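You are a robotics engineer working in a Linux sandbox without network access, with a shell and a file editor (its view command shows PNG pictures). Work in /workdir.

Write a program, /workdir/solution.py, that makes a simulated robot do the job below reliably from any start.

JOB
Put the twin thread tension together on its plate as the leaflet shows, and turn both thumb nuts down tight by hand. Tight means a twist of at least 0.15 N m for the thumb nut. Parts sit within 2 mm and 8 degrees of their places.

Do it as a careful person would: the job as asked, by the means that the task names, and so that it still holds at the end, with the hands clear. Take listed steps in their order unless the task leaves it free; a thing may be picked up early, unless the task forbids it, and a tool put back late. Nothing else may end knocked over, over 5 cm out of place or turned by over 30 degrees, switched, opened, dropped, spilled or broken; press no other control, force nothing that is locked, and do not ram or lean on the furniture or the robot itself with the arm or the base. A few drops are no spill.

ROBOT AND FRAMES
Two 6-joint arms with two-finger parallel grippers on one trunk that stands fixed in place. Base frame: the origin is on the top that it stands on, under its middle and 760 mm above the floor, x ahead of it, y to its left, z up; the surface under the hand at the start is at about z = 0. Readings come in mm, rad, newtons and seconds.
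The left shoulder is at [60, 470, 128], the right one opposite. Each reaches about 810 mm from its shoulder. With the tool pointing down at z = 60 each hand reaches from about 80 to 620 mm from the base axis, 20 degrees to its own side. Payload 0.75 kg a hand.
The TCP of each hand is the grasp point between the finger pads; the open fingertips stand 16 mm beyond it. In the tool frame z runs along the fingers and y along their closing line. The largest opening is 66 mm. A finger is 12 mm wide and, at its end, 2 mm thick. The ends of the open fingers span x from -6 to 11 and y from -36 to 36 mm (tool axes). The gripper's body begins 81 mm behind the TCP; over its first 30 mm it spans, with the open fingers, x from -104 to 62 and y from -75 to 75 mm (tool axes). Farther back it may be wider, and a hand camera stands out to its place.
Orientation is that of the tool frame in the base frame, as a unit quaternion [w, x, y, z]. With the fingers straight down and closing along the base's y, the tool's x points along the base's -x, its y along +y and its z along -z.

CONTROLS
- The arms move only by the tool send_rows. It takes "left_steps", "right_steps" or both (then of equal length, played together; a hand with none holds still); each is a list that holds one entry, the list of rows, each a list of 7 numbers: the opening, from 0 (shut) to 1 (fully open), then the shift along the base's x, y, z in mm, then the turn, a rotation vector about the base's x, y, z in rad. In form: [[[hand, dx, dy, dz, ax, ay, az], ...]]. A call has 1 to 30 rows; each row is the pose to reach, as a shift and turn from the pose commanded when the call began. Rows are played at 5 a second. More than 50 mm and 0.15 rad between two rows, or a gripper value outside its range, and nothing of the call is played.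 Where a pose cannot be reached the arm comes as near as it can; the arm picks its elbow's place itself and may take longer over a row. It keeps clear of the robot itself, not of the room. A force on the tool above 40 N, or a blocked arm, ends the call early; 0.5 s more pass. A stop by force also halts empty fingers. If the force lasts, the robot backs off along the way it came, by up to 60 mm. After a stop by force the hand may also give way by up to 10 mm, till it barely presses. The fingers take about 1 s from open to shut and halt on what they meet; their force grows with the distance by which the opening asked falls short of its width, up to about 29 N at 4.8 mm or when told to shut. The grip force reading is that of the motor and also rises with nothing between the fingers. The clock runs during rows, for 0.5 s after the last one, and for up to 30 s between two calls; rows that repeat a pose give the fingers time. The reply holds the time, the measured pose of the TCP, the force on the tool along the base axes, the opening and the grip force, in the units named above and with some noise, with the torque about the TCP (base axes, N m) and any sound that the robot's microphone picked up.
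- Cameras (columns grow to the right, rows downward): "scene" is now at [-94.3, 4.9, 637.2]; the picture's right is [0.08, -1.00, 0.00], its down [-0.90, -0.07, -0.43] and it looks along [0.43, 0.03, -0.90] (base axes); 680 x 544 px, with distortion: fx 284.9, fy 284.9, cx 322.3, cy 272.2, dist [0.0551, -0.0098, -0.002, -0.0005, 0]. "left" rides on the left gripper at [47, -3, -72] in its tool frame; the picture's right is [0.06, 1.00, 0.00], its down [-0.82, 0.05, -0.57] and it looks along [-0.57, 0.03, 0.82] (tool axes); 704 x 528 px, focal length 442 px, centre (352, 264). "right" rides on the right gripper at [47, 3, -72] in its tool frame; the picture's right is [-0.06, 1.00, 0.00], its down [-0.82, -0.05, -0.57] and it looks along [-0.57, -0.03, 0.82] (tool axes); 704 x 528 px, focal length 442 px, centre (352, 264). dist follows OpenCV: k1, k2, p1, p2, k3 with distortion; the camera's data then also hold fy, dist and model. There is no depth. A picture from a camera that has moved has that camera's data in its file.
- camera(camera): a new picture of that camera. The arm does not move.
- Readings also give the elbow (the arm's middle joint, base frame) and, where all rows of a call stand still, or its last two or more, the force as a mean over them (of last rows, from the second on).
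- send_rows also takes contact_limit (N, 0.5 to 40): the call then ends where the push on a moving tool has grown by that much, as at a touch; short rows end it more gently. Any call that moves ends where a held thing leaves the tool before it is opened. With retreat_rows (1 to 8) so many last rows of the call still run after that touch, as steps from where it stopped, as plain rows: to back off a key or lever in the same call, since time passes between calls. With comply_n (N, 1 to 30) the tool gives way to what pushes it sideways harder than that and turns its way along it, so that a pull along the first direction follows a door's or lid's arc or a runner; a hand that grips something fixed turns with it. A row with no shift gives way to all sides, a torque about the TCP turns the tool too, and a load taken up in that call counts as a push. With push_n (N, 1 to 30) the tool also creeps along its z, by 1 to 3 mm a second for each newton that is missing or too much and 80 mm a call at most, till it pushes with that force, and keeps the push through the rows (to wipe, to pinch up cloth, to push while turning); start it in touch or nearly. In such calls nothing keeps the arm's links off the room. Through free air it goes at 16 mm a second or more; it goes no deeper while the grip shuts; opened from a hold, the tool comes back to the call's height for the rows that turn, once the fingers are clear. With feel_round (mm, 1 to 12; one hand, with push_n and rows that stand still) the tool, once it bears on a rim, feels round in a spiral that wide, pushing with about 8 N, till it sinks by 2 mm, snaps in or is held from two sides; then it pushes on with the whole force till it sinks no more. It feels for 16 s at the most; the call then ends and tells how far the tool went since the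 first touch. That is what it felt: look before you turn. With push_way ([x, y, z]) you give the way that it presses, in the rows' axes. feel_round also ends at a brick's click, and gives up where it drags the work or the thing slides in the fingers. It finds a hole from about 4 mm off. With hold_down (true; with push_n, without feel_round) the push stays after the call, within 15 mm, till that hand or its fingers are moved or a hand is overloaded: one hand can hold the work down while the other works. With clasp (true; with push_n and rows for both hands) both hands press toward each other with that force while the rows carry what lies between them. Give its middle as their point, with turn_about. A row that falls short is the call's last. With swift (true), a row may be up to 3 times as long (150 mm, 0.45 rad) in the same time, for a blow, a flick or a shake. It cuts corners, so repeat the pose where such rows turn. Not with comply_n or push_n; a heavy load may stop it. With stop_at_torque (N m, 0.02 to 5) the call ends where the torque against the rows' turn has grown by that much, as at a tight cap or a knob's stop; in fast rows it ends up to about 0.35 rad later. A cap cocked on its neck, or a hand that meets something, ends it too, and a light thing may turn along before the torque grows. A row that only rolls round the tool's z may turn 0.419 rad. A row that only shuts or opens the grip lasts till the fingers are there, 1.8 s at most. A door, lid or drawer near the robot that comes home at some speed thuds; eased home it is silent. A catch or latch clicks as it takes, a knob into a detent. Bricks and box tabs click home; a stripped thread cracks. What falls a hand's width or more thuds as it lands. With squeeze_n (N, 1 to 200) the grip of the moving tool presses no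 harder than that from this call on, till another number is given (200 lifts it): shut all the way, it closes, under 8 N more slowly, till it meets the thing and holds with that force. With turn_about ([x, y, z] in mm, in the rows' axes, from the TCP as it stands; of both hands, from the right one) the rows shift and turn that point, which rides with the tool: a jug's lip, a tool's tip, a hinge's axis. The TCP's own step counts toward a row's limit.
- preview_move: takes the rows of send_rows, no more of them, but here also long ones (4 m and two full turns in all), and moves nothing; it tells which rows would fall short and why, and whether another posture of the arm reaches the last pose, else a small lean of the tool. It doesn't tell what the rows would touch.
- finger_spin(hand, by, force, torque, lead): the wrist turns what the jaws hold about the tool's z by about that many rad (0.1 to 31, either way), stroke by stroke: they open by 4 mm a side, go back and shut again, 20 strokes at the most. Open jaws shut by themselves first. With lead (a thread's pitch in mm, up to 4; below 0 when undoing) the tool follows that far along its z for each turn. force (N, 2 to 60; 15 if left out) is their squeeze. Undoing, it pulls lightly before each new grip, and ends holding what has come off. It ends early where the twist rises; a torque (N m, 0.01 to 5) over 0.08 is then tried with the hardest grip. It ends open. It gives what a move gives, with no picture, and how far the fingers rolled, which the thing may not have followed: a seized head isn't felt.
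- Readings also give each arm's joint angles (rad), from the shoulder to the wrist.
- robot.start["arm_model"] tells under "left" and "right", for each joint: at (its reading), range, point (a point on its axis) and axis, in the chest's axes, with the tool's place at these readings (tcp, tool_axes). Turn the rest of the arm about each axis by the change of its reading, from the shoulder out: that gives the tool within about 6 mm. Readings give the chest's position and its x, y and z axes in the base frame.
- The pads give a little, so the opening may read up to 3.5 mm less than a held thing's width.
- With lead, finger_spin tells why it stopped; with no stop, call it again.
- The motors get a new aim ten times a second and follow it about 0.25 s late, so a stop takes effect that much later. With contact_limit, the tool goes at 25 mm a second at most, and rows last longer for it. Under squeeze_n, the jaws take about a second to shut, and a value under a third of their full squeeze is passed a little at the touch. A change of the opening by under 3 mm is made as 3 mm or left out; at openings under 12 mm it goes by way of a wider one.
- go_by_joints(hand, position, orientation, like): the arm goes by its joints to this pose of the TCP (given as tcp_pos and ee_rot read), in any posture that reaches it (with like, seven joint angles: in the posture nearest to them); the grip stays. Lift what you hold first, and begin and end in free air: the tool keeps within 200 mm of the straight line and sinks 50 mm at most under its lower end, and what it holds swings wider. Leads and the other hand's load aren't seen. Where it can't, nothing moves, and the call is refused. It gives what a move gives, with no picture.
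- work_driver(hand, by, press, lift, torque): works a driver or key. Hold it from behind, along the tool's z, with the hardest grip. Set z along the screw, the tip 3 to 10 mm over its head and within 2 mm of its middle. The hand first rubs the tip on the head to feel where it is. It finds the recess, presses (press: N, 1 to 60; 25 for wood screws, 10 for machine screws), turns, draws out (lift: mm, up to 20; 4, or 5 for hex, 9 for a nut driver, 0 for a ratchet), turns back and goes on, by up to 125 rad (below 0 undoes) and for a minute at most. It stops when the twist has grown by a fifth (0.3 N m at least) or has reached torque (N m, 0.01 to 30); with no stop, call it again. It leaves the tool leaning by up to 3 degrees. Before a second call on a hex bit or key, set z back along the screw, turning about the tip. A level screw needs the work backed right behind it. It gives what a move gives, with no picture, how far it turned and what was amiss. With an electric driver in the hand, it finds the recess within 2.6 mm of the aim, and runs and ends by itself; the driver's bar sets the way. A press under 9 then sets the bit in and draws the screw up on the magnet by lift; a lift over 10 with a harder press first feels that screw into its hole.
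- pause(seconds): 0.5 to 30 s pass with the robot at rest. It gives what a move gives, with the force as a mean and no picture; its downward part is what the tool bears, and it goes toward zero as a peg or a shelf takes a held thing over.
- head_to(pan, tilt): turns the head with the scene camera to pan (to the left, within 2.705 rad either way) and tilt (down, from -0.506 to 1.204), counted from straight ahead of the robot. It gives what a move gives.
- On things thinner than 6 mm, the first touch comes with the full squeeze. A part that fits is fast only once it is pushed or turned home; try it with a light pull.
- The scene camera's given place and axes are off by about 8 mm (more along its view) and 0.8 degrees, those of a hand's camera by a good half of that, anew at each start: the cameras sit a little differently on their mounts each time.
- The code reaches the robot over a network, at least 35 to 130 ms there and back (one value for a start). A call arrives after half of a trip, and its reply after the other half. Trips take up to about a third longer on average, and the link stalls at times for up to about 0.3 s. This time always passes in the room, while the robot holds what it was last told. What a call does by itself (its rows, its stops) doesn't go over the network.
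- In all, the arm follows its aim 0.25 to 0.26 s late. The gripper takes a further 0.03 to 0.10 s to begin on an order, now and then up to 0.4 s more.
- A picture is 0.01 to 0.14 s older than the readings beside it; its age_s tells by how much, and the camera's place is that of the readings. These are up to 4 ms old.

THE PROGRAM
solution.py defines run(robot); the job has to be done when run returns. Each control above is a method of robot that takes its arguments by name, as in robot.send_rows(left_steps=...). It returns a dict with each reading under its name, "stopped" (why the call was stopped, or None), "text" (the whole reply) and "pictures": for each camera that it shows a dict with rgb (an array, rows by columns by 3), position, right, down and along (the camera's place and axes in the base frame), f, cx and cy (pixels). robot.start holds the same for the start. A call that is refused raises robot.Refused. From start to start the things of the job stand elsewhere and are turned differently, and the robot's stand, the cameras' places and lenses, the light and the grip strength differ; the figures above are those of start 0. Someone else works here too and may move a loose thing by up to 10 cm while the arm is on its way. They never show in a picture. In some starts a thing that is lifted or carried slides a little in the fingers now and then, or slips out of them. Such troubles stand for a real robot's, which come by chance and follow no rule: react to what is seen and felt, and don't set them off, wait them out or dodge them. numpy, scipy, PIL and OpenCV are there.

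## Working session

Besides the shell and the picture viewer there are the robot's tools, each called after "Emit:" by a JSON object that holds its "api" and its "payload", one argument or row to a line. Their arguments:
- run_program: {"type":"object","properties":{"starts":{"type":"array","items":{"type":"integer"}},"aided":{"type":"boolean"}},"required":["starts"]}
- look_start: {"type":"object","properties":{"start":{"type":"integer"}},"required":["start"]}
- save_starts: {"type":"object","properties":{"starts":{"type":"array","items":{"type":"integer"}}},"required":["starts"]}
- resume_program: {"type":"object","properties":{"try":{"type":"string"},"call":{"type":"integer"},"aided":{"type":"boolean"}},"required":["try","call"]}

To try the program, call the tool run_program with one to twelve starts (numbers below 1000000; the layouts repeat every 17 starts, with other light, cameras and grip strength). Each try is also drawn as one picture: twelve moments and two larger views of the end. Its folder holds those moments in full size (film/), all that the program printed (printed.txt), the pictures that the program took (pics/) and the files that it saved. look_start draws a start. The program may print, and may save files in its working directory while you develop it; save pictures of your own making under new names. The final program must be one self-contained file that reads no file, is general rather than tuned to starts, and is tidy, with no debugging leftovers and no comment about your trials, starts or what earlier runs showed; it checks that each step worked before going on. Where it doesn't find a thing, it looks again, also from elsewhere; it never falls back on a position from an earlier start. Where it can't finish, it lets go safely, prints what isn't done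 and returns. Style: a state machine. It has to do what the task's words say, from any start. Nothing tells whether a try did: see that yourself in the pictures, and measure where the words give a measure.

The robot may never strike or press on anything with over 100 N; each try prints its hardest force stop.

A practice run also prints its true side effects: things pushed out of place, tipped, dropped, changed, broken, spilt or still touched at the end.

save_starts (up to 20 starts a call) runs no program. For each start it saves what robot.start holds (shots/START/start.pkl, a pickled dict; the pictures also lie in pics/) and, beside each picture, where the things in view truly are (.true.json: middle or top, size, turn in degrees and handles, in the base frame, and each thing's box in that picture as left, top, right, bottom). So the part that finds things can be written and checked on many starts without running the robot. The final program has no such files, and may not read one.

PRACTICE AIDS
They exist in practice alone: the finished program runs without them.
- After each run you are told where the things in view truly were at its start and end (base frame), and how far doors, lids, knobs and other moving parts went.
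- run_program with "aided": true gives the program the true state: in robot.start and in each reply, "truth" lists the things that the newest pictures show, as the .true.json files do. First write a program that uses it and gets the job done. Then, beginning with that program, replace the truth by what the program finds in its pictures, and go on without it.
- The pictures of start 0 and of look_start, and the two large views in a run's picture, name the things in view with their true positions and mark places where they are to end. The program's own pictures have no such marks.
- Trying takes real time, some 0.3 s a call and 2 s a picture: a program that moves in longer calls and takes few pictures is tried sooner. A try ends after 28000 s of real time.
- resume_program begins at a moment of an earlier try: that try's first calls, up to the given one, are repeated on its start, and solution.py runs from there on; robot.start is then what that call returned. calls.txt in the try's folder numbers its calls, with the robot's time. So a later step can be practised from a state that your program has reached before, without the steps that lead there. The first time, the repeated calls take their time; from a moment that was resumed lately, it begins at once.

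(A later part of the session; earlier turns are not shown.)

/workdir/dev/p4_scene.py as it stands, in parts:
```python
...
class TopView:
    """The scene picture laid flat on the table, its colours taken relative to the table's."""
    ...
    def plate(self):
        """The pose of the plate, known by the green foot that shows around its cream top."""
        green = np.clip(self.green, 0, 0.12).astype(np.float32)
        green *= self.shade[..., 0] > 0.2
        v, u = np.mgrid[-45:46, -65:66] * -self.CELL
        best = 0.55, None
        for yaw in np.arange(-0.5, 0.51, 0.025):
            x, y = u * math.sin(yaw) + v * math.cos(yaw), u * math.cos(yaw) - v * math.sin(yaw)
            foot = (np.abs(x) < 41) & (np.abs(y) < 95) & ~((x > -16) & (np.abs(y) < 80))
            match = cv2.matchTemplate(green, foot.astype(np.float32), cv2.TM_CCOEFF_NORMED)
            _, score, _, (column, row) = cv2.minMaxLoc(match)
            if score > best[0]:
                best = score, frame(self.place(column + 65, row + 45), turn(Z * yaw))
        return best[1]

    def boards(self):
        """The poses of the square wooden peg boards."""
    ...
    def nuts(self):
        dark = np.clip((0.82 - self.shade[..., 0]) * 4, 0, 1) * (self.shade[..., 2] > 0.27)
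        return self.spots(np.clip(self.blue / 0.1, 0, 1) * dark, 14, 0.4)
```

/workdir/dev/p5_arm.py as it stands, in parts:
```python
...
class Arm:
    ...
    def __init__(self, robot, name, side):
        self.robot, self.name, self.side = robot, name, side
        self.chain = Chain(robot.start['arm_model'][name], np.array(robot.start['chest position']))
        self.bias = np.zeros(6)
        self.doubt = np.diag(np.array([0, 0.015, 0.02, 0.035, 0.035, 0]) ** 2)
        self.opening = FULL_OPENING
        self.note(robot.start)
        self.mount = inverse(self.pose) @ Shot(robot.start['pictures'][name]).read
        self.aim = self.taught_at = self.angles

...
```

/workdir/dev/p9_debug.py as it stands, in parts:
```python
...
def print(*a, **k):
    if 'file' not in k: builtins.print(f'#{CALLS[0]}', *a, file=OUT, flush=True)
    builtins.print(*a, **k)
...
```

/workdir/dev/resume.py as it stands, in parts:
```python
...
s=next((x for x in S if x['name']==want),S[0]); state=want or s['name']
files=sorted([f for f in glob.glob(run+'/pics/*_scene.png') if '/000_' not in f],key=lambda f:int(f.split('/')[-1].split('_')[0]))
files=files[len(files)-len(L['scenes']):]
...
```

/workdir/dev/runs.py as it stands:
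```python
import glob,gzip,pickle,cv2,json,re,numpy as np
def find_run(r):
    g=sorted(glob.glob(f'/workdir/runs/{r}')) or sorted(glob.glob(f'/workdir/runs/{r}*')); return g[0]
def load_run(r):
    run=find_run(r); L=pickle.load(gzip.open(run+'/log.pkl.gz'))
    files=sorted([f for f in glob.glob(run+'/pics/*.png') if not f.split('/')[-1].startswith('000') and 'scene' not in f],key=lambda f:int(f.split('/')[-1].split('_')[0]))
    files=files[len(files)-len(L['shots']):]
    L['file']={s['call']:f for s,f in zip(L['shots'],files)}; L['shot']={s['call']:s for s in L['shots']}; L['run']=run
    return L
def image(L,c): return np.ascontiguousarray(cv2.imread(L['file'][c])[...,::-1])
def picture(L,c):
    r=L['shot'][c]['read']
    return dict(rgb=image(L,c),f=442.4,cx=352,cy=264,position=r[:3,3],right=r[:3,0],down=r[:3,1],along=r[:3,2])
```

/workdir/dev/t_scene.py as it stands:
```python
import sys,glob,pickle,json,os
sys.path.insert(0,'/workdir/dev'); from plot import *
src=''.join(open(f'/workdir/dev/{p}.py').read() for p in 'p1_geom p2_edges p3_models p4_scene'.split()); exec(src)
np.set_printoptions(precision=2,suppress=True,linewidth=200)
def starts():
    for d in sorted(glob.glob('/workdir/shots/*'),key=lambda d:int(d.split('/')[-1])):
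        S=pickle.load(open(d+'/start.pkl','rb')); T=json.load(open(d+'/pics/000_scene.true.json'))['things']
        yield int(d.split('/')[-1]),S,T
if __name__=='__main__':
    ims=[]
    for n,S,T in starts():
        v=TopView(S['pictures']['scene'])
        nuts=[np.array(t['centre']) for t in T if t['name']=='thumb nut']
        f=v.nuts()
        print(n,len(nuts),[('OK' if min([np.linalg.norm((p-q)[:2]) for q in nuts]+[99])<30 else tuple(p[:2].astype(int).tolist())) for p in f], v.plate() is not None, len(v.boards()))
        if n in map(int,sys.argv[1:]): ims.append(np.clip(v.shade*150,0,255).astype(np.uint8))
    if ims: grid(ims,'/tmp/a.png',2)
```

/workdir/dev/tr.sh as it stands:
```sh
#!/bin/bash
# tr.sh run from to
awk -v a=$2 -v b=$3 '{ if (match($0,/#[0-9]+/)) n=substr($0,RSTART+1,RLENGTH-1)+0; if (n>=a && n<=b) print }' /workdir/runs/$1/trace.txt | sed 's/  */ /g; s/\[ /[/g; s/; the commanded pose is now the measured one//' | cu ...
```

Emit:
{"api": "run_program", "payload": {
  "starts": [17,18,19,20,21,22,24,28,29,30,31,4]
}}

```text
start 17: the program ran to its end; ended at 939 s after 563 calls; force stops 0; side effects: none; picture: runs/018_start17/film.png
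truly, at the start (base frame, mm): felt pad middle [163.0, 237.0, 24.0], turned -92.0 degrees; tension disc middle [165.0, 307.0, 24.0], turned -92.0 degrees; tension disc middle [233.0, 235.0, 24.0], turned -92.0 degrees; tension spring middle [235.0, 305.0, 33.0], turned -92.0 degrees; felt pad middle [263.0, -183.0, 24.0], turned -76.0 degrees; tension disc middle [178.0, -133.0, 24.0], turned -76.0 degrees; tension disc middle [246.0, -115.0, 24.0], turned -76.0 degrees; tension spring middle [195.0, -200.0, 33.0], turned -76.0 degrees; thumb nut middle [133.0, 111.0, 8.0], turned 0.0 degrees; thumb nut middle [153.0, -292.0, 8.0], turned 61.0 degrees; leaflet middle [457.0, 20.0, 133.0], turned -99.0 degrees; peg board middle [220.0, -158.0, 14.0], turned -76.0 degrees; peg board middle [199.0, 271.0, 14.0], turned -92.0 degrees
truly, at the end (base frame, mm): felt pad middle [230.0, 66.0, 48.0], turned 47.0 degrees; tension disc middle [230.0, 66.0, 56.0], turned -43.0 degrees; tension disc middle [230.0, 66.0, 52.0], turned -39.0 degrees; tension spring middle [230.0, 67.0, 69.0], turned -81.0 degrees; felt pad middle [230.0, -6.0, 48.0], turned 179.0 degrees; tension disc middle [230.0, -6.0, 56.0], turned 135.0 degrees; tension disc middle [230.0, -6.0, 52.0], turned -145.0 degrees; tension spring middle [230.0, -6.0, 69.0], turned -96.0 degrees; thumb nut middle [230.0, 66.0, 87.0], turned 81.0 degrees; thumb nut middle [230.0, -6.0, 87.0], turned -23.0 degrees; peg board middle [199.0, 271.0, 14.0], turned -92.0 degrees; peg board middle [220.0, -158.0, 14.0], turned -76.0 degrees; large red heel lift middle [187.0, -630.0, 23.0], turned -90.0 degrees; leaflet middle [399.0, -640.0, 133.0], turned -90.0 degrees; lift board middle [188.0, -720.0, 10.0],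 turned -90.0 degrees; leaflet middle [457.0, 20.0, 133.0], turned -99.0 degrees
cpu 192 calls 563

start 18: the program ran to its end; ended at 951 s after 569 calls; force stops 0; side effects: none; picture: runs/018_start18/film.png
truly, at the start (base frame, mm): felt pad middle [82.0, 133.0, 24.0], turned -119.0 degrees; tension disc middle [117.0, 194.0, 24.0], turned -119.0 degrees; tension disc middle [144.0, 99.0, 24.0], turned -119.0 degrees; tension spring middle [178.0, 160.0, 33.0], turned -119.0 degrees; felt pad middle [193.0, -280.0, 24.0], turned -97.0 degrees; tension disc middle [132.0, -202.0, 24.0], turned -97.0 degrees; tension disc middle [202.0, -211.0, 24.0], turned -97.0 degrees; tension spring middle [124.0, -272.0, 33.0], turned -97.0 degrees; thumb nut middle [154.0, 27.0, 8.0], turned -90.0 degrees; thumb nut middle [286.0, -247.0, 8.0], turned 2.0 degrees; leaflet middle [478.0, 22.0, 133.0], turned -81.0 degrees; peg board middle [163.0, -241.0, 14.0], turned -97.0 degrees; peg board middle [130.0, 146.0, 14.0], turned -119.0 degrees
truly, at the end (base frame, mm): felt pad middle [230.0, 16.0, 48.0], turned -49.0 degrees; tension disc middle [230.0, 16.0, 56.0], turned -41.0 degrees; tension disc middle [230.0, 16.0, 52.0], turned -42.0 degrees; tension spring middle [230.0, 16.0, 69.0], turned -16.0 degrees; felt pad middle [230.0, -56.0, 48.0], turned -135.0 degrees; tension disc middle [230.0, -56.0, 56.0], turned 135.0 degrees; tension disc middle [230.0, -56.0, 52.0], turned -139.0 degrees; tension spring middle [230.0, -56.0, 69.0], turned -179.0 degrees; thumb nut middle [230.0, 16.0, 87.0], turned -92.0 degrees; thumb nut middle [230.0, -56.0, 87.0], turned 172.0 degrees; peg board middle [163.0, -241.0, 14.0], turned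 -97.0 degrees; peg board middle [130.0, 146.0, 14.0], turned -119.0 degrees; large red heel lift middle [187.0, -680.0, 23.0], turned -90.0 degrees; leaflet middle [399.0, -690.0, 133.0], turned -90.0 degrees; large brown heel lift middle [185.0, -770.0, 23.0], turned -90.0 degrees; lift board middle [188.0, -770.0, 10.0], turned -90.0 degrees
cpu 194 calls 569

start 19: the program crashed; ended at 22 s after 14 calls; force stops 0; side effects: none; picture: runs/018_start19/film.png
truly, at the start (base frame, mm): felt pad middle [227.0, 137.0, 24.0], turned -84.0 degrees; tension disc middle [221.0, 207.0, 24.0], turned -84.0 degrees; tension disc middle [297.0, 144.0, 24.0], turned -84.0 degrees; tension spring middle [290.0, 213.0, 33.0], turned -84.0 degrees; felt pad middle [306.0, -341.0, 24.0], turned -99.0 degrees; tension disc middle [249.0, -260.0, 24.0], turned -99.0 degrees; tension disc middle [318.0, -272.0, 24.0], turned -99.0 degrees; tension spring middle [237.0, -329.0, 33.0], turned -99.0 degrees; thumb nut middle [77.0, 86.0, 8.0], turned 87.0 degrees; thumb nut middle [187.0, -410.0, 8.0], turned -47.0 degrees; peg board middle [278.0, -300.0, 14.0], turned -99.0 degrees; leaflet middle [497.0, 4.0, 133.0], turned -80.0 degrees; peg board middle [259.0, 175.0, 14.0], turned -84.0 degrees
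truly, at the end (base frame, mm): tension disc middle [297.0, 144.0, 24.0], turned -84.0 degrees; tension spring middle [290.0, 213.0, 33.0], turned -84.0 degrees; felt pad middle [306.0, -341.0, 24.0], turned -99.0 degrees; tension disc middle [249.0, -260.0, 24.0], turned -99.0 degrees; tension disc middle [318.0, -272.0, 24.0], turned -99.0 degrees; tension spring middle [237.0, -329.0, 33.0], turned -99.0 degrees; thumb nut middle [77.0, 86.0, 8.0], turned 87.0 degrees; thumb nut middle [187.0, -410.0, 8.0], turned -47.0 degrees; peg board middle [278.0, -300.0, 14.0], turned -99.0 degrees; large red heel lift middle [237.0, -730.0, 23.0], turned -90.0 degrees; peg board middle [259.0, 175.0, 14.0], turned -84.0 degrees
left felt pad: the plate is not where it was expected
cpu 2 calls 14
Traceback (most recent call last):
  File "solution.py", line 1142, in run
    try: _run(Spy(robot))
         ~~~~^^^^^^^^^^^^
  File "solution.py", line 1052, in run
    Job(robot).run()
    ~~~~~~~~~~~~~~^^
  File "solution.py", line 750, in run
    state = state()
  File "solution.py", line 1134, in g
    return f(self)
  File "solution.py", line 1044, in retreat
    if apart(arm.pose[:, 3], carry(self.station.plate, self.station.tip)) < 30 and self.grip is not None:
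                             ~~~~~^^^^^^^^^^^^^^^^^^^^^^^^^^^^^^^^^^^^^^
  File "solution.py", line 44, in carry
    return np.asarray(points, float) @ pose[:3, :3].T + pose[:3, 3]
                                       ~~~~^^^^^^^^
TypeError: 'NoneType' object is not subscriptable

start 20: the program ran to its end; ended at 981 s after 591 calls; force stops 0; side effects: none; picture: runs/018_start20/film.png
truly, at the start (base frame, mm): felt pad middle [216.0, 261.0, 24.0], turned -90.0 degrees; tension disc middle [216.0, 331.0, 24.0], turned -90.0 degrees; tension disc middle [286.0, 260.0, 24.0], turned -90.0 degrees; tension spring middle [286.0, 330.0, 33.0], turned -90.0 degrees; felt pad middle [287.0, -158.0, 24.0], turned -101.0 degrees; tension disc middle [232.0, -75.0, 24.0], turned -101.0 degrees; tension disc middle [301.0, -89.0, 24.0], turned -101.0 degrees; tension spring middle [218.0, -144.0, 33.0], turned -101.0 degrees; thumb nut middle [305.0, 90.0, 8.0], turned -7.0 degrees; thumb nut middle [142.0, -218.0, 8.0], turned 68.0 degrees; leaflet middle [496.0, 93.0, 133.0], turned -96.0 degrees; peg board middle [260.0, -117.0, 14.0], turned -101.0 degrees; peg board middle [251.0, 295.0, 14.0], turned -90.0 degrees
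truly, at the end (base frame, mm): felt pad middle [230.0, 116.0, 48.0], turned 47.0 degrees; tension disc middle [230.0, 116.0, 56.0], turned -128.0 degrees; tension disc middle [230.0, 116.0, 52.0], turned 6.0 degrees; tension spring middle [230.0, 116.0, 69.0], turned 2.0 degrees; felt pad middle [230.0, 43.0, 48.0], turned 170.0 degrees; tension disc middle [230.0, 43.0, 56.0], turned -175.0 degrees; tension disc middle [230.0, 44.0, 52.0], turned 165.0 degrees; tension spring middle [230.0, 44.0, 69.0], turned 178.0 degrees; thumb nut middle [230.0, 116.0, 87.0], turned 50.0 degrees; thumb nut middle [230.0, 44.0, 87.0], turned -24.0 degrees; peg board middle [251.0, 295.0, 14.0], turned -90.0 degrees; large red heel lift middle [187.0, -580.0, 23.0], turned -90.0 degrees; leaflet middle [399.0, -590.0, 133.0], turned -90.0 degrees; peg board middle [260.0, -115.0, 14.0], turned -101.0 degrees; large brown heel lift middle [185.0, -670.0, 23.0], turned -90.0 degrees; lift board middle [188.0, -670.0, 10.0], turned -90.0 degrees
cpu 189 calls 591

start 21: the program ran to its end; ended at 950 s after 535 calls; force stops 0; side effects: none; picture: runs/018_start21/film.png
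truly, at the start (base frame, mm): felt pad middle [138.0, 235.0, 24.0], turned -98.0 degrees; tension disc middle [148.0, 304.0, 24.0], turned -98.0 degrees; tension disc middle [207.0, 225.0, 24.0], turned -98.0 degrees; tension spring middle [217.0, 294.0, 33.0], turned -98.0 degrees; felt pad middle [205.0, -195.0, 24.0], turned -129.0 degrees; tension disc middle [195.0, -97.0, 24.0], turned -129.0 degrees; tension disc middle [249.0, -141.0, 24.0], turned -129.0 degrees; tension spring middle [151.0, -152.0, 33.0], turned -129.0 degrees; thumb nut middle [183.0, 79.0, 8.0], turned -88.0 degrees; thumb nut middle [248.0, -397.0, 8.0], turned -97.0 degrees; leaflet middle [537.0, -21.0, 133.0], turned -77.0 degrees; peg board middle [200.0, -146.0, 14.0], turned -129.0 degrees; peg board middle [178.0, 265.0, 14.0], turned -98.0 degrees
truly, at the end (base frame, mm): felt pad middle [280.0, 66.0, 48.0], turned 49.0 degrees; tension disc middle [280.0, 66.0, 56.0], turned -41.0 degrees; tension disc middle [280.0, 66.0, 52.0], turned -42.0 degrees; tension spring middle [281.0, 66.0, 69.0], turned -82.0 degrees; felt pad middle [280.0, -7.0, 48.0], turned -137.0 degrees; tension disc middle [280.0, -6.0, 56.0], turned 141.0 degrees; tension disc middle [280.0, -7.0, 52.0], turned -137.0 degrees; tension spring middle [280.0, -6.0, 69.0], turned 145.0 degrees; thumb nut middle [280.0, 66.0, 87.0], turned 45.0 degrees; thumb nut middle [280.0, -6.0, 87.0], turned -138.0 degrees; peg board middle [178.0, 265.0, 14.0], turned -98.0 degrees; peg board middle [200.0, -146.0, 14.0], turned -129.0 degrees; large red heel lift middle [237.0, -630.0, 23.0], turned -90.0 degrees; leaflet middle [449.0, -640.0, 133.0], turned -90.0 degrees; large brown heel lift middle [235.0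, -720.0, 23.0], turned -90.0 degrees; lift board middle [238.0, -720.0, 10.0], turned -90.0 degrees
cpu 179 calls 535

start 22: the program ran to its end; ended at 952 s after 540 calls; force stops 0; side effects: none; picture: runs/018_start22/film.png
truly, at the start (base frame, mm): felt pad middle [268.0, 154.0, 24.0], turned -102.0 degrees; tension disc middle [283.0, 222.0, 24.0], turned -102.0 degrees; tension disc middle [336.0, 139.0, 24.0], turned -102.0 degrees; tension spring middle [351.0, 207.0, 33.0], turned -102.0 degrees; felt pad middle [332.0, -276.0, 24.0], turned -80.0 degrees; tension disc middle [250.0, -219.0, 24.0], turned -80.0 degrees; tension disc middle [319.0, -207.0, 24.0], turned -80.0 degrees; tension spring middle [263.0, -288.0, 33.0], turned -80.0 degrees; thumb nut middle [301.0, 305.0, 8.0], turned 85.0 degrees; thumb nut middle [93.0, -340.0, 8.0], turned 176.0 degrees; peg board middle [310.0, 180.0, 14.0], turned -102.0 degrees; leaflet middle [525.0, 36.0, 133.0], turned -94.0 degrees; peg board middle [291.0, -247.0, 14.0], turned -80.0 degrees
truly, at the end (base frame, mm): felt pad middle [279.0, -34.0, 48.0], turned -51.0 degrees; tension disc middle [280.0, -34.0, 56.0], turned -86.0 degrees; tension disc middle [280.0, -34.0, 52.0], turned -11.0 degrees; tension spring middle [280.0, -34.0, 69.0], turned -12.0 degrees; felt pad middle [280.0, -106.0, 48.0], turned -165.0 degrees; tension disc middle [280.0, -106.0, 56.0], turned -134.0 degrees; tension disc middle [280.0, -106.0, 52.0], turned -177.0 degrees; tension spring middle [280.0, -106.0, 69.0], turned -89.0 degrees; thumb nut middle [280.0, -34.0, 87.0], turned 146.0 degrees; thumb nut middle [280.0, -106.0, 87.0], turned 72.0 degrees; peg board middle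 [291.0, -248.0, 14.0], turned -80.0 degrees; peg board middle [311.0, 179.0, 14.0], turned -103.0 degrees; large red heel lift middle [237.0, -730.0, 23.0], turned -90.0 degrees; leaflet middle [449.0, -740.0, 133.0], turned -90.0 degrees
cpu 180 calls 540

start 24: the program ran to its end; ended at 918 s after 554 calls; force stops 0; side effects: none; picture: runs/018_start24/film.png
truly, at the start (base frame, mm): felt pad middle [155.0, 216.0, 24.0], turned -85.0 degrees; tension disc middle [149.0, 286.0, 24.0], turned -85.0 degrees; tension disc middle [225.0, 222.0, 24.0], turned -85.0 degrees; tension spring middle [219.0, 291.0, 33.0], turned -85.0 degrees; felt pad middle [262.0, -271.0, 24.0], turned -113.0 degrees; tension disc middle [225.0, -179.0, 24.0], turned -113.0 degrees; tension disc middle [289.0, -206.0, 24.0], turned -113.0 degrees; tension spring middle [198.0, -244.0, 33.0], turned -113.0 degrees; thumb nut middle [30.0, 294.0, 8.0], turned 90.0 degrees; thumb nut middle [89.0, -217.0, 8.0], turned -49.0 degrees; leaflet middle [479.0, 141.0, 133.0], turned -84.0 degrees; peg board middle [187.0, 254.0, 14.0], turned -85.0 degrees; peg board middle [243.0, -225.0, 14.0], turned -113.0 degrees
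truly, at the end (base frame, mm): felt pad middle [230.0, 66.0, 48.0], turned 41.0 degrees; tension disc middle [230.0, 66.0, 56.0], turned 34.0 degrees; tension disc middle [230.0, 66.0, 52.0], turned -39.0 degrees; tension spring middle [230.0, 66.0, 69.0], turned -44.0 degrees; felt pad middle [230.0, -6.0, 48.0], turned 134.0 degrees; tension disc middle [230.0, -6.0, 56.0], turned 136.0 degrees; tension disc middle [230.0, -6.0, 52.0], turned 159.0 degrees; tension spring middle [230.0, -6.0, 69.0], turned -176.0 degrees; thumb nut middle [230.0, 66.0, 87.0], turned 144.0 degrees; thumb nut middle [230.0, -6.0, 87.0], turned -160.0 degrees; peg board middle [187.0, 254.0, 14.0], turned -85.0 degrees; peg board middle [244.0, -225.0, 14.0], turned -112.0 degrees; large red heel lift middle [187.0, -630.0, 23.0], turned -90.0 degrees; leaflet middle [399.0, -640.0, 133.0], turned -90.0 degrees; leaflet middle [479.0, 141.0, 133.0], turned -84.0 degrees; lift board middle [188.0, -720.0, 10.0], turned -90.0 degrees
cpu 187 calls 554

start 28: the program ran to its end; ended at 935 s after 568 calls; force stops 0; side effects: none; picture: runs/018_start28/film.png
truly, at the start (base frame, mm): felt pad middle [123.0, 106.0, 24.0], turned -114.0 degrees; tension disc middle [152.0, 170.0, 24.0], turned -114.0 degrees; tension disc middle [187.0, 77.0, 24.0], turned -114.0 degrees; tension spring middle [216.0, 141.0, 33.0], turned -114.0 degrees; felt pad middle [225.0, -279.0, 24.0], turned -76.0 degrees; tension disc middle [140.0, -229.0, 24.0], turned -76.0 degrees; tension disc middle [208.0, -212.0, 24.0], turned -76.0 degrees; tension spring middle [157.0, -296.0, 33.0], turned -76.0 degrees; thumb nut middle [147.0, 299.0, 8.0], turned -74.0 degrees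; thumb nut middle [310.0, -380.0, 8.0], turned -96.0 degrees; leaflet middle [537.0, -117.0, 133.0], turned -78.0 degrees; peg board middle [169.0, 124.0, 14.0], turned -114.0 degrees; peg board middle [183.0, -254.0, 14.0], turned -76.0 degrees
truly, at the end (base frame, mm): felt pad middle [280.0, -34.0, 48.0], turned -47.0 degrees; tension disc middle [280.0, -34.0, 56.0], turned -39.0 degrees; tension disc middle [280.0, -34.0, 52.0], turned -39.0 degrees; tension spring middle [280.0, -34.0, 69.0], turned -37.0 degrees; felt pad middle [280.0, -106.0, 48.0], turned -140.0 degrees; tension disc middle [279.0, -106.0, 56.0], turned -133.0 degrees; tension disc middle [280.0, -106.0, 52.0], turned -134.0 degrees; tension spring middle [280.0, -106.0, 69.0], turned -98.0 degrees; thumb nut middle [280.0, -34.0, 87.0], turned -49.0 degrees; thumb nut middle [280.0, -106.0, 87.0], turned 129.0 degrees; peg board middle [183.0, -253.0, 14.0], turned -76.0 degrees; peg board middle [169.0, 124.0, 14.0], turned -114.0 degrees; large red heel lift middle [237.0, -730.0, 23.0], turned -90.0 degrees; leaflet middle [537.0, -117.0, 133.0], turned -78.0 degrees; leaflet middle [449.0, -740.0, 133.0], turned -90.0 degrees
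cpu 181 calls 568

start 29: the program ran to its end; ended at 927 s after 550 calls; force stops 0; side effects: none; picture: runs/018_start29/film.png
truly, at the start (base frame, mm): felt pad middle [201.0, 144.0, 24.0], turned -113.0 degrees; tension disc middle [228.0, 208.0, 24.0], turned -113.0 degrees; tension disc middle [265.0, 116.0, 24.0], turned -113.0 degrees; tension spring middle [292.0, 181.0, 33.0], turned -113.0 degrees; felt pad middle [319.0, -286.0, 24.0], turned -90.0 degrees; tension disc middle [250.0, -216.0, 24.0], turned -90.0 degrees; tension disc middle [320.0, -216.0, 24.0], turned -90.0 degrees; tension spring middle [249.0, -286.0, 33.0], turned -90.0 degrees; thumb nut middle [119.0, 259.0, 8.0], turned 92.0 degrees; thumb nut middle [45.0, -283.0, 8.0], turned 160.0 degrees; peg board middle [246.0, 162.0, 14.0], turned -113.0 degrees; peg board middle [285.0, -251.0, 14.0], turned -90.0 degrees; leaflet middle [521.0, -35.0, 133.0], turned -102.0 degrees
truly, at the end (base frame, mm): felt pad middle [281.0, -34.0, 48.0], turned -50.0 degrees; tension disc middle [280.0, -34.0, 56.0], turned -44.0 degrees; tension disc middle [280.0, -34.0, 52.0], turned -43.0 degrees; tension spring middle [280.0, -35.0, 69.0], turned -42.0 degrees; felt pad middle [280.0, -106.0, 48.0], turned 175.0 degrees; tension disc middle [280.0, -106.0, 56.0], turned -137.0 degrees; tension disc middle [280.0, -106.0, 52.0], turned 173.0 degrees; tension spring middle [280.0, -106.0, 69.0], turned -103.0 degrees; thumb nut middle [280.0, -34.0, 87.0], turned 129.0 degrees; thumb nut middle [280.0, -106.0, 87.0], turned 23.0 degrees; peg board middle [284.0, -251.0, 14.0], turned -90.0 degrees; peg board middle [247.0, 162.0, 14.0], turned -113.0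 degrees; large red heel lift middle [237.0, -730.0, 23.0], turned -90.0 degrees; leaflet middle [449.0, -740.0, 133.0], turned -90.0 degrees
cpu 185 calls 550

start 30: the program ran to its end; ended at 959 s after 565 calls; force stops 0; side effects: none; picture: runs/018_start30/film.png
truly, at the start (base frame, mm): felt pad middle [219.0, 263.0, 24.0], turned -104.0 degrees; tension disc middle [236.0, 331.0, 24.0], turned -104.0 degrees; tension disc middle [287.0, 247.0, 24.0], turned -104.0 degrees; tension spring middle [304.0, 315.0, 33.0], turned -104.0 degrees; felt pad middle [312.0, -207.0, 24.0], turned -105.0 degrees; tension disc middle [263.0, -121.0, 24.0], turned -105.0 degrees; tension disc middle [330.0, -139.0, 24.0], turned -105.0 degrees; tension spring middle [244.0, -188.0, 33.0], turned -105.0 degrees; thumb nut middle [162.0, 123.0, 8.0], turned -88.0 degrees; thumb nut middle [68.0, -247.0, 8.0], turned 87.0 degrees; peg board middle [261.0, 289.0, 14.0], turned -104.0 degrees; leaflet middle [521.0, 83.0, 133.0], turned -96.0 degrees; peg board middle [287.0, -164.0, 14.0], turned -105.0 degrees
truly, at the end (base frame, mm): felt pad middle [280.0, 66.0, 48.0], turned -47.0 degrees; tension disc middle [280.0, 66.0, 56.0], turned -126.0 degrees; tension disc middle [280.0, 66.0, 52.0], turned -43.0 degrees; tension spring middle [280.0, 66.0, 69.0], turned 178.0 degrees; felt pad middle [280.0, -5.0, 48.0], turned 173.0 degrees; tension disc middle [280.0, -6.0, 56.0], turned -173.0 degrees; tension disc middle [280.0, -6.0, 52.0], turned 163.0 degrees; tension spring middle [280.0, -6.0, 69.0], turned 179.0 degrees; thumb nut middle [280.0, 66.0, 87.0], turned -25.0 degrees; thumb nut middle [280.0, -6.0, 87.0], turned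 -32.0 degrees; peg board middle [262.0, 289.0, 14.0], turned -103.0 degrees; peg board middle [287.0, -163.0, 14.0], turned -105.0 degrees; large red heel lift middle [237.0, -630.0, 23.0], turned -90.0 degrees; leaflet middle [449.0, -640.0, 133.0], turned -90.0 degrees; large brown heel lift middle [235.0, -720.0, 23.0], turned -90.0 degrees; lift board middle [238.0, -720.0, 10.0], turned -90.0 degrees
right thumb nut: it is not where it was expected
cpu 199 calls 565

start 31: the program ran to its end; ended at 927 s after 546 calls; force stops 0; side effects: none; picture: runs/018_start31/film.png
truly, at the start (base frame, mm): felt pad middle [50.0, 235.0, 24.0], turned -129.0 degrees; tension disc middle [94.0, 289.0, 24.0], turned -129.0 degrees; tension disc middle [104.0, 191.0, 24.0], turned -129.0 degrees; tension spring middle [149.0, 245.0, 33.0], turned -129.0 degrees; felt pad middle [249.0, -237.0, 24.0], turned -83.0 degrees; tension disc middle [171.0, -176.0, 24.0], turned -83.0 degrees; tension disc middle [240.0, -168.0, 24.0], turned -83.0 degrees; tension spring middle [179.0, -246.0, 33.0], turned -83.0 degrees; thumb nut middle [274.0, 430.0, 8.0], turned 49.0 degrees; thumb nut middle [165.0, -346.0, 8.0], turned 169.0 degrees; leaflet middle [399.0, -640.0, 133.0], turned -90.0 degrees; peg board middle [99.0, 240.0, 14.0], turned -129.0 degrees; large red heel lift middle [187.0, -630.0, 23.0], turned -90.0 degrees; lift board middle [188.0, -720.0, 10.0], turned -90.0 degrees; peg board middle [210.0, -207.0, 14.0], turned -83.0 degrees; leaflet middle [489.0, -60.0, 133.0], turned -79.0 degrees
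truly, at the end (base frame, mm): felt pad middle [230.0, 66.0, 48.0], turned -52.0 degrees; tension disc middle [230.0, 66.0, 56.0], turned -47.0 degrees; tension disc middle [230.0, 66.0, 52.0], turned -47.0 degrees; tension spring middle [230.0, 66.0, 69.0], turned -42.0 degrees; felt pad middle [230.0, -6.0, 48.0], turned 173.0 degrees; tension disc middle [230.0, -6.0, 56.0], turned -139.0 degrees; tension disc middle [230.0, -6.0, 52.0], turned -142.0 degrees; tension spring middle [231.0, -6.0, 69.0], turned -176.0 degrees; thumb nut middle [230.0, 66.0, 87.0], turned -68.0 degrees; thumb nut middle [230.0, -6.0, 87.0], turned 97.0 degrees; peg board middle [209.0, -207.0, 14.0], turned -83.0 degrees; peg board middle [99.0, 240.0, 14.0], turned -129.0 degrees; large red heel lift middle [187.0, -630.0, 23.0], turned -90.0 degrees; leaflet middle [399.0, -640.0, 133.0], turned -90.0 degrees; large brown heel lift middle [185.0, -720.0, 23.0], turned -90.0 degrees; lift board middle [188.0, -720.0, 10.0], turned -90.0 degrees
cpu 179 calls 546

start 4: the program ran to its end; ended at 949 s after 542 calls; force stops 0; side effects: none; picture: runs/018_start4/film.png
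truly, at the start (base frame, mm): felt pad middle [138.0, 235.0, 24.0], turned -98.0 degrees; tension disc middle [148.0, 304.0, 24.0], turned -98.0 degrees; tension disc middle [207.0, 225.0, 24.0], turned -98.0 degrees; tension spring middle [217.0, 294.0, 33.0], turned -98.0 degrees; felt pad middle [205.0, -195.0, 24.0], turned -129.0 degrees; tension disc middle [195.0, -97.0, 24.0], turned -129.0 degrees; tension disc middle [249.0, -141.0, 24.0], turned -129.0 degrees; tension spring middle [151.0, -152.0, 33.0], turned -129.0 degrees; thumb nut middle [183.0, 79.0, 8.0], turned -88.0 degrees; thumb nut middle [248.0, -397.0, 8.0], turned -97.0 degrees; leaflet middle [537.0, -21.0, 133.0], turned -77.0 degrees; peg board middle [200.0, -146.0, 14.0], turned -129.0 degrees; peg board middle [178.0, 265.0, 14.0], turned -98.0 degrees
truly, at the end (base frame, mm): felt pad middle [280.0, 66.0, 48.0], turned 47.0 degrees; tension disc middle [280.0, 66.0, 56.0], turned -41.0 degrees; tension disc middle [280.0, 66.0, 52.0], turned -41.0 degrees; tension spring middle [280.0, 66.0, 69.0], turned -84.0 degrees; felt pad middle [280.0, -6.0, 48.0], turned -137.0 degrees; tension disc middle [280.0, -6.0, 56.0], turned 142.0 degrees; tension disc middle [280.0, -6.0, 52.0], turned -138.0 degrees; tension spring middle [280.0, -6.0, 69.0], turned 142.0 degrees; thumb nut middle [280.0, 66.0, 87.0], turned 46.0 degrees; thumb nut middle [280.0, -6.0, 87.0], turned -140.0 degrees; peg board middle [178.0, 264.0, 14.0], turned -98.0 degrees; peg board middle [200.0, -146.0, 14.0], turned -129.0 degrees; large red heel lift middle [237.0, -630.0, 23.0], turned -90.0 degrees; leaflet middle [449.0, -640.0, 133.0], turned -90.0 degrees; large brown heel lift middle [235.0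, -720.0, 23.0], turned -90.0 degrees; lift board middle [238.0, -720.0, 10.0], turned -90.0 degrees
cpu 179 calls 542
```

```bash
cd /workdir; dev/tr.sh 018_start19 0 14 200; python dev/show.py 018_start19 11 -c 1 --all
```

```text
== #0 left felt pad prepare t=0.0
 #1 head_to 
 #2 go_by_joints 
 #3 l move n=15 daim [-518 -1117 1567 3 -478 -519] dq [-532 -1102 1556 4 -476 -533] lead [14 -18 5 2 1 15] at [221.9 372.4 201.3] F [4.8 -4.2 2.1] w 66.0 err [1.9 2.4 1.3]
 #5 go_by_joints 
 #6 r move n=10 daim [-318 -687 809 5 -143 -317] dq [-314 -685 815 5 -148 -314] lead [-4 -5 -3 0 2 -3] at [217.5 -370.7 201.2] F [6.2 5. 3.9] w 66.0 err [-2.5 -0.7 1.2]
== #7 left felt pad survey t=6.0
 #8 scene
 #9 l move n=24 daim [1069 1351 -1588 -6 -212 1071] dq [1081 1347 -1581 -7 -202 1087] lead [2 -13 -1 3 -9 -2] at [27.7 -161.4 177.3] F [2.4 22.4 -7.2] w 66.0 err [0.34 -0.36 2.3 ]
 #10 fit plate_outline 0.13/28 at [97.6 -190.29 60.71] moved [55.6 -10.29 60.71] tilt [-6.89 9.24]
#10 left felt pad: the plate is not where it was expected
== #10 left felt pad retreat t=16.7
 #11 l ease n=1 daim [-2 -18 -11 -3 9 2] dq [0 -1 7 0 -4 0] lead [0 -30 -19 0 4 0] at [27.7 -161.2 175.7] F [0. -17. 4.1] w 66.0 err 
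 #12 l set_f n=1 daim [0 0 0 0 0 0] dq [0 0 6 -2 -3 0] lead [0 -29 -24 2 8 0] at [27.9 -161.1 174. ] F [-1.1 -19.1 5. ] w 66.0 err 
 #13 l move n=2 daim [0 0 3 0 -3 0] dq [-1 1 -7 2 2 -1] lead [0 -31 -14 0 3 0] at [27.9 -161.7 175.8] F [0.1 8.9 -5.1] w 66.0 err [-0. -0.6 1.8]
 #14 go_by_joints 
#14 cpu 2 calls 14
Traceback (most recent call last):
  File "/workdir/dev/show.py", line 7, in <module>
    im=image(L,c); s=a.s
  File "/workdir/dev/runs.py", line 10, in image
    def image(L,c): return np.ascontiguousarray(cv2.imread(L['file'][c])[...,::-1])
                                                           ~~~~~~~~~^^^
KeyError: 11
```

View /tmp/a.png

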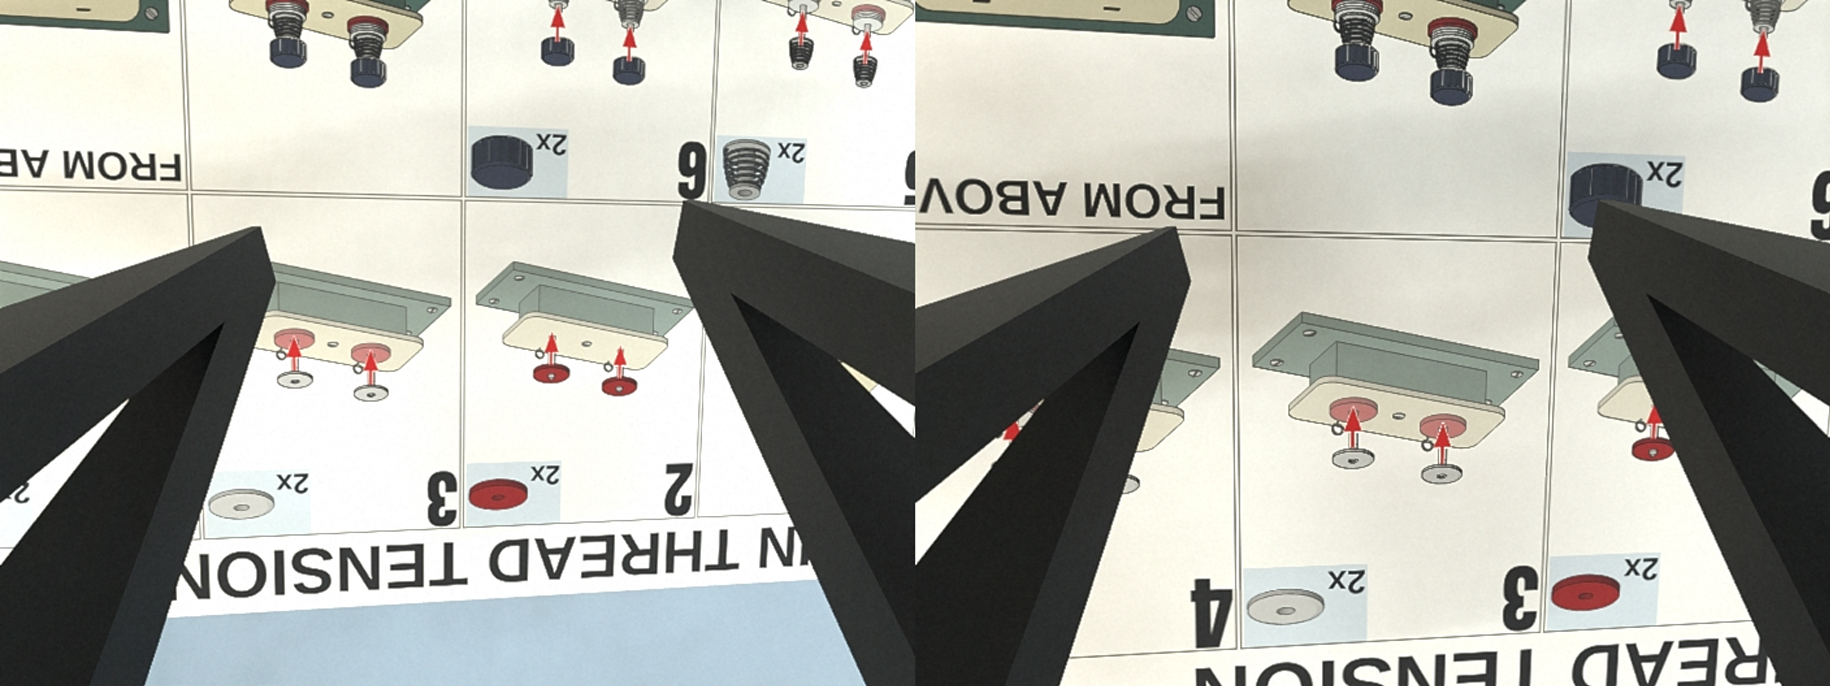

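```bash
cd /workdir; cat > dev/t_top.py <<'E'
import sys; sys.path.insert(0,'/workdir/dev')
from t_scene import *
from runs import *
def scenes(run):
    L=load_run(run); files=sorted([f for f in glob.glob(L['run']+'/pics/*_scene.png') if '/000_' not in f],key=lambda f:int(f.split('/')[-1].split('_')[0]))
    files=files[len(files)-len(L['scenes']):]
    return [dict(sc,rgb=np.ascontiguousarray(cv2.imread(f)[...,::-1])) for sc,f in zip(L['scenes'],files)]
if __name__=='__main__':
    p=scenes(sys.argv[1])[int(sys.argv[2])]; v=TopView(p)
    print(v.plate(),v.boards(),v.nuts())
    a=np.clip(v.shade*150,0,255).astype(np.uint8); g=np.repeat(np.clip(v.green/0.12*255,0,255).astype(np.uint8)[...,None],3,2)
    im=np.zeros((556,1280,3),np.uint8); im[:544,:680]=p['rgb']; im[:278,680:]=a; im[278:,680:]=g
    cv2.imwrite('/tmp/a.png',im[...,::-1])
E
python dev/t_top.py 018_start19 0
```

```text
[[   0.88    0.48    0.     42.  ]
 [  -0.48    0.88    0.   -180.  ]
 [   0.      0.      1.      0.  ]
 [   0.      0.      0.      1.  ]] [array([[  1.  ,  -0.08,   0.  , 255.29],
       [  0.08,   1.  ,   0.  , 168.52],
       [  0.  ,   0.  ,   1.  ,   0.  ],
       [  0.  ,   0.  ,   0.  ,   1.  ]]), array([[   0.99,    0.17,    0.  ,  271.03],
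       [  -0.17,    0.99,    0.  , -303.63],
       [   0.  ,    0.  ,    1.  ,    0.  ],
       [   0.  ,    0.  ,    0.  ,    1.  ]])] [array([ 178., -410.,    0.]), array([76., 82.,  0.]), array([384., 526.,   0.])]
```

View /tmp/a.png

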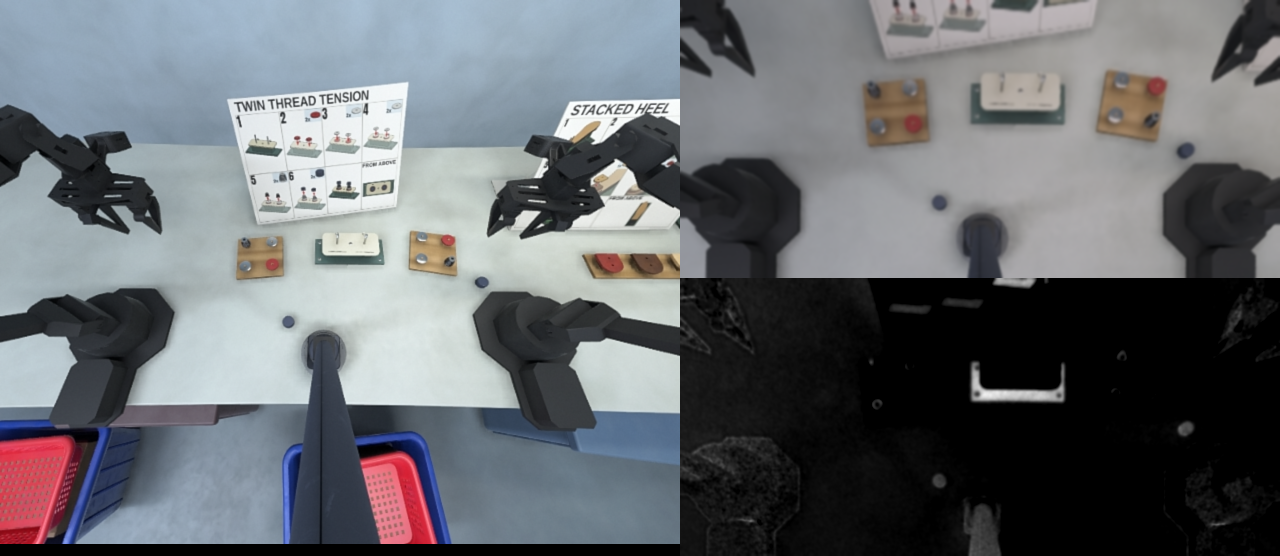

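```bash
cd /workdir; python - <<'E'
p='/workdir/dev/p4_scene.py'; s=open(p).read()
s=s.replace("""        green = np.clip(self.green, 0, 0.12).astype(np.float32)
""","""        green = np.clip(self.green / 0.12, 0, 1).astype(np.float32)
""")
s=s.replace("best = 0.55, None","best = 0.25, None")
s=s.replace("""            match = cv2.matchTemplate(green, foot.astype(np.float32), cv2.TM_CCOEFF_NORMED)
            _, score, _, (column, row) = cv2.minMaxLoc(match)
""","""            kernel = (foot / foot.sum() - ~foot / (~foot).sum()).astype(np.float32)
            _, score, _, (column, row) = cv2.minMaxLoc(cv2.matchTemplate(green, kernel, cv2.TM_CCORR))
""")
open(p,'w').write(s)
E
cat > /tmp/t.py <<'E'
import sys; sys.path.insert(0,'/workdir/dev')
from t_top import *
src=open('/workdir/dev/p4_scene.py').read().replace('return best[1]','return best'); exec(src)
for r in sorted(glob.glob('/workdir/runs/01[68]_*')):
    v=TopView(scenes(r.split('/')[-1])[0]); s,p=v.plate(); print(r[-11:],round(s,2),p[:2,3],round(math.atan2(p[1,0],p[0,0]),3),len(v.boards()),[tuple(n[:2].astype(int).tolist()) for n in v.nuts()])
print([ (n,round(TopView(S['pictures']['scene']).plate()[0],2)) for n,S,T in starts()])
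E
python /tmp/t.py
```

```text
016_start10 0.58 [280. -12.] 0.025 2 [(198, -368), (322, 246)]
016_start11 0.52 [258. -78.] -0.025 2 [(128, 298), (286, -392)]
016_start12 0.54 [270. -52.] 0.025 2 [(110, 272), (44, -260)]
016_start14 0.5 [218.  30.] 0.025 2 [(262, 424), (154, -338)]
016_start15 0.53 [222. -30.] 0.025 2 [(178, 298), (254, -382)]
016_start16 0.58 [274. -18.] 0.025 2 [(122, 178), (206, -430)]
/016_start2 0.6 [262. -50.] 0.025 2 [(174, -386), (56, 104), (346, 570), (126, 528)]
/016_start4 0.61 [280.  32.] 0.025 2 [(252, -392), (186, 80)]
/016_start5 0.54 [292. -52.] 0.025 2 [(104, -326), (312, 332)]
/016_start6 0.48 [240.  28.] 0.025 2 [(324, -344), (298, 148)]
/016_start8 0.49 [284. -62.] 0.025 2 [(224, 274), (56, -328)]
/016_start9 0.48 [216. -22.] -0.025 2 [(24, 158), (240, -352), (-74, 22)]
018_start17 0.58 [240.  30.] 0.025 2 [(168, -298), (146, 114)]
018_start18 0.44 [228. -24.] 0.025 2 [(290, -256), (152, 24)]
018_start19 0.55 [274. -76.] -0.025 2 [(178, -410), (76, 82), (384, 526)]
018_start20 0.54 [216.  74.] 0.025 2 [(292, 82), (130, -222)]
018_start21 0.64 [274.  32.] 0.025 2 [(246, -398), (178, 80)]
018_start22 0.56 [272. -72.] -0.025 2 [(292, 296), (88, -334)]
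018_start24 0.52 [218.  22.] 0.025 2 [(20, 280), (84, -224)]
018_start28 0.62 [296. -66.] -0.025 2 [(164, 304), (326, -376), (-74, 42)]
018_start29 0.61 [284. -78.] -0.025 2 [(130, 244), (56, -278)]
018_start30 0.64 [284.  22.] 0.025 2 [(164, 116), (68, -256)]
018_start31 0.57 [222.  28.] -0.025 2 [(156, -346), (270, 422)]
/018_start4 0.61 [280.  32.] 0.025 2 [(252, -390), (186, 80), (-74, 22)]
[(0, 0.56), (1, 0.55), (2, 0.65), (3, 0.65), (4, 0.61), (5, 0.57), (6, 0.46), (7, 0.67), (8, 0.55), (9, 0.52), (10, 0.6), (11, 0.54), (12, 0.56), (13, 0.6), (14, 0.51), (15, 0.52), (16, 0.59), (102, 0.58), (103, 0.6), (104, 0.63), (105, 0.52), (106, 0.55), (107, 0.55), (108, 0.54), (109, 0.51), (110, 0.56), (111, 0.56), (112, 0.75), (113, 0.54), (114, 0.62), (115, 0.58), (116, 0.56), (117, 0.46), (118, 0.51), (127, 0.59), (144, 0.6), (161, 0.62)]
```

```bash
cd /workdir; grep -h SEATED runs/018_*/trace.txt | awk '{k=$3" "$4; gsub(/[\[\]]/," "); print k, $(NF-2), $(NF-1), $NF}' | sort | awk '{k=$1" "$2; a[k]=a[k]" "$3} END{for(k in a) print k, a[k]}'; dev/tr.sh 018_start30 0 600 200 | grep -B14 -A22 "it is not where"
```

```text
felt pad  -0.01 -0.02 -0.07 -0.11 -0.11 -0.22 -0.27 -0.35 -0.35 -0.4 -0.45 -0.49 -0.58 -0.59 -0.61 -0.62 -0.66 -0.73 -0.83 0.07 0.09 0.36
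tension spring  -0.14 -0.19 -0.2 -0.31 -0.33 -0.36 -0.39 -0.41 -0.47 -0.57 -0.75 0.26 0.98 1. 1.02 1.05 1.07 1.07 1.1 1.43 1.54 1.7
thumb nut  -0.01 -0.01 -0.02 -0.07 -0.1 -0.11 -0.11 -0.12 -0.15 -0.15 -0.15 -0.18 -0.29 -0.37 -0.42 0. 0.01 0.05 0.12 0.13 0.18 0.26
tension disc  -0.01 -0.17 -0.17 -0.24 -0.31 0.06 0.09 0.13 0.17 0.18 0.24 0.26 0.26 0.28 0.33 0.35 0.38 0.41 0.42 0.43 0.45 0.47 0.47 0.52 0.52 0.54 0.67 0.68 0.68 0.76 0.82 0.82 0.85 0.86 0.88 0.92 1. 1.01 1.13 1.28 1.3 1.31 1.34 1.55
 #405 fit outline 0.86/70 at [268.09 61.93 78.48] moved [0.11 0.08 1.13] tilt [0.54 -0.91]
SEATED left thumb nut [0.1 0.11 0.13] 0.0 0.86
== #405 left thumb nut advance t=676.6
 #406 l move n=15 daim [-587 -887 740 -6 180 -589] dq [-586 -911 745 -6 173 -583] lead [2 -18 -5 0 6 2] at [219.8 371.9 198.4] F [6.3 -4.9 2.3] w 65.9 err [-0.21 1.91 -1.59]
== #406 right thumb nut survey t=444.9
 #407 scene
== #407 right thumb nut seek_on_table t=444.9
 #408 preview_move every row is in reach
 #409 r move n=21 daim [1052 203 72 0 -263 -558] dq [1060 190 68 -3 -255 -545] lead [-7 -1 2 -1 -7 -13] at [50.3 -241.4 140.2] F [0.8 0.7 4.7] w 65.8 err [-1.96 -0.29 -0.3 ]
 #410 fit outline 0.99/71 at [59.69 -247.49 -0.85] moved [7.27 -3. -0.85] tilt [-0.12 -0.1 ]
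== #410 right thumb nut take t=688.1
 #411 preview_move every row is in reach
 #412 r move n=6 daim [-38 124 187 6 -312 0] dq [-36 118 193 2 -313 0] lead [-10 6 -3 3 -5 -13] at [58.2 -245.8 61.3] F [0. 0.6 5.4] w 44.6 err [-1.51 -1.7 -0.3 ]
 #413 fit outline 0.00/0 at [59.69 -247.49 -0.85] moved [-0. -0. 0.] tilt [-0.12 -0.1 ]
#413 right thumb nut: it is not where it was expected
== #413 right thumb nut retreat t=691.0
 #414 r ease n=1 daim [10 -16 -3 -3 6 13] dq [7 1 0 -2 0 7] lead [-7 -11 -6 2 0 -7] at [56.8 -245.9 61. ] F [0.3 4. 0.8] w 44.6 err 
 #415 r set_f n=1 daim [0 0 0 0 0 0] dq [0 -1 1 0 0 0] lead [-8 -11 -7 2 0 -8] at [56.7 -246.2 61. ] F [0. 5.3 -1.1] w 54.7 err 
 #416 r move n=9 daim [5 -158 -212 1 357 3] dq [-3 -152 -198 4 349 -7] lead [0 -17 -22 -1 8 3] at [56.7 -247.9 148.8] F [0.5 0.6 -6.4] w 54.7 err [0.01 -1.7 -1.19]
 #417 go_by_joints 
 #418 r move n=19 daim [-1029 -148 -80 -5 220 553] dq [-1024 -151 -65 -7 216 551] lead [-4 4 -16 2 3 2] at [219.6 -371.3 199.3] F [-4.3 -2.7 -6.4] w 65.8 err [-0.43 -1.25 -0.69]
== #418 right thumb nut survey t=702.0
 #419 scene
== #419 right thumb nut seek_on_table t=702.0
 #420 preview_move every row is in reach
 #421 r move n=19 daim [792 413 -130 6 -281 -566] dq [793 418 -150 8 -273 -557] lead [-5 -2 4 1 -5 -8] at [124.6 -177.6 140.9] F [1.1 1.4 6.1] w 65.8 err [-2.63 1.63 0.36]
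 #422 fit outline 0.99/72 at [129.51 -184.89 -1.06] moved [3.09 -2.39 -1.06] tilt [-0.12 -0.1 ]
== #422 right thumb nut take t=707.3
 #423 preview_move every row is in reach
 #424 r move n=6 daim [-18 117 164 -5 -281 0] dq [-21 117 170 -6 -287 -2] lead [-3 -2 -1 2 1 -5] at [131. -181.4 60.4] F [0. -0.5 2.9] w 44.6 err [0.72 0.16 -1.07]
 #425 fit outline 0.91/67 at [129.59 -184.39 -1.53] moved [0.08 0.5 -0.48] tilt [-0.12 -0.14]
 #426 r move n=6 daim [4 89 52 5 -140 0] dq [0 85 49 3 -133 -5] lead [1 2 2 4 -6 -1] at [130.7 -180.9 23.6] F [1.9 1.5 5.3] w 44.6 err [0.31 0.23 0.65]
 #427 fit outline 0.85/58 at [129.86 -183.7 -1.71] moved [0.28 0.68 -0.18] tilt [-0.11 -0.12]
 #428 r nudge n=2 daim [0 16 0 0 0 0] dq [0 16 3 1 -4 -1] lead [1 3 -1 3 -2 0] at [130.1 -182.8 18.4] F [0.7 0.5 3.7] w 44.6 err 
 #429 r nudge n=2 daim [1 0 0 0 -14 0] dq [1 3 -1 3 -10 1] lead [2 -1 0 0 -6 -1] at [129.9 -180.9 17.5] F [0.1 2.3 3.5] w 44.6 err 
 #430 r set_f n=1 daim [0 0 0 0 0 0] dq [1 -1 2 -1 -5 2] lead [1 0 -2 1 -1 -3] at [129.9 -180.5 17.4] F [-0.1 1.9 8.8] w 27.2 err 
 #431 fit outline 0.91/48 at [129.24 -183.6 -1.89] moved [-0.63 0.11 -0.18] tilt [-0.31 0.56]
```

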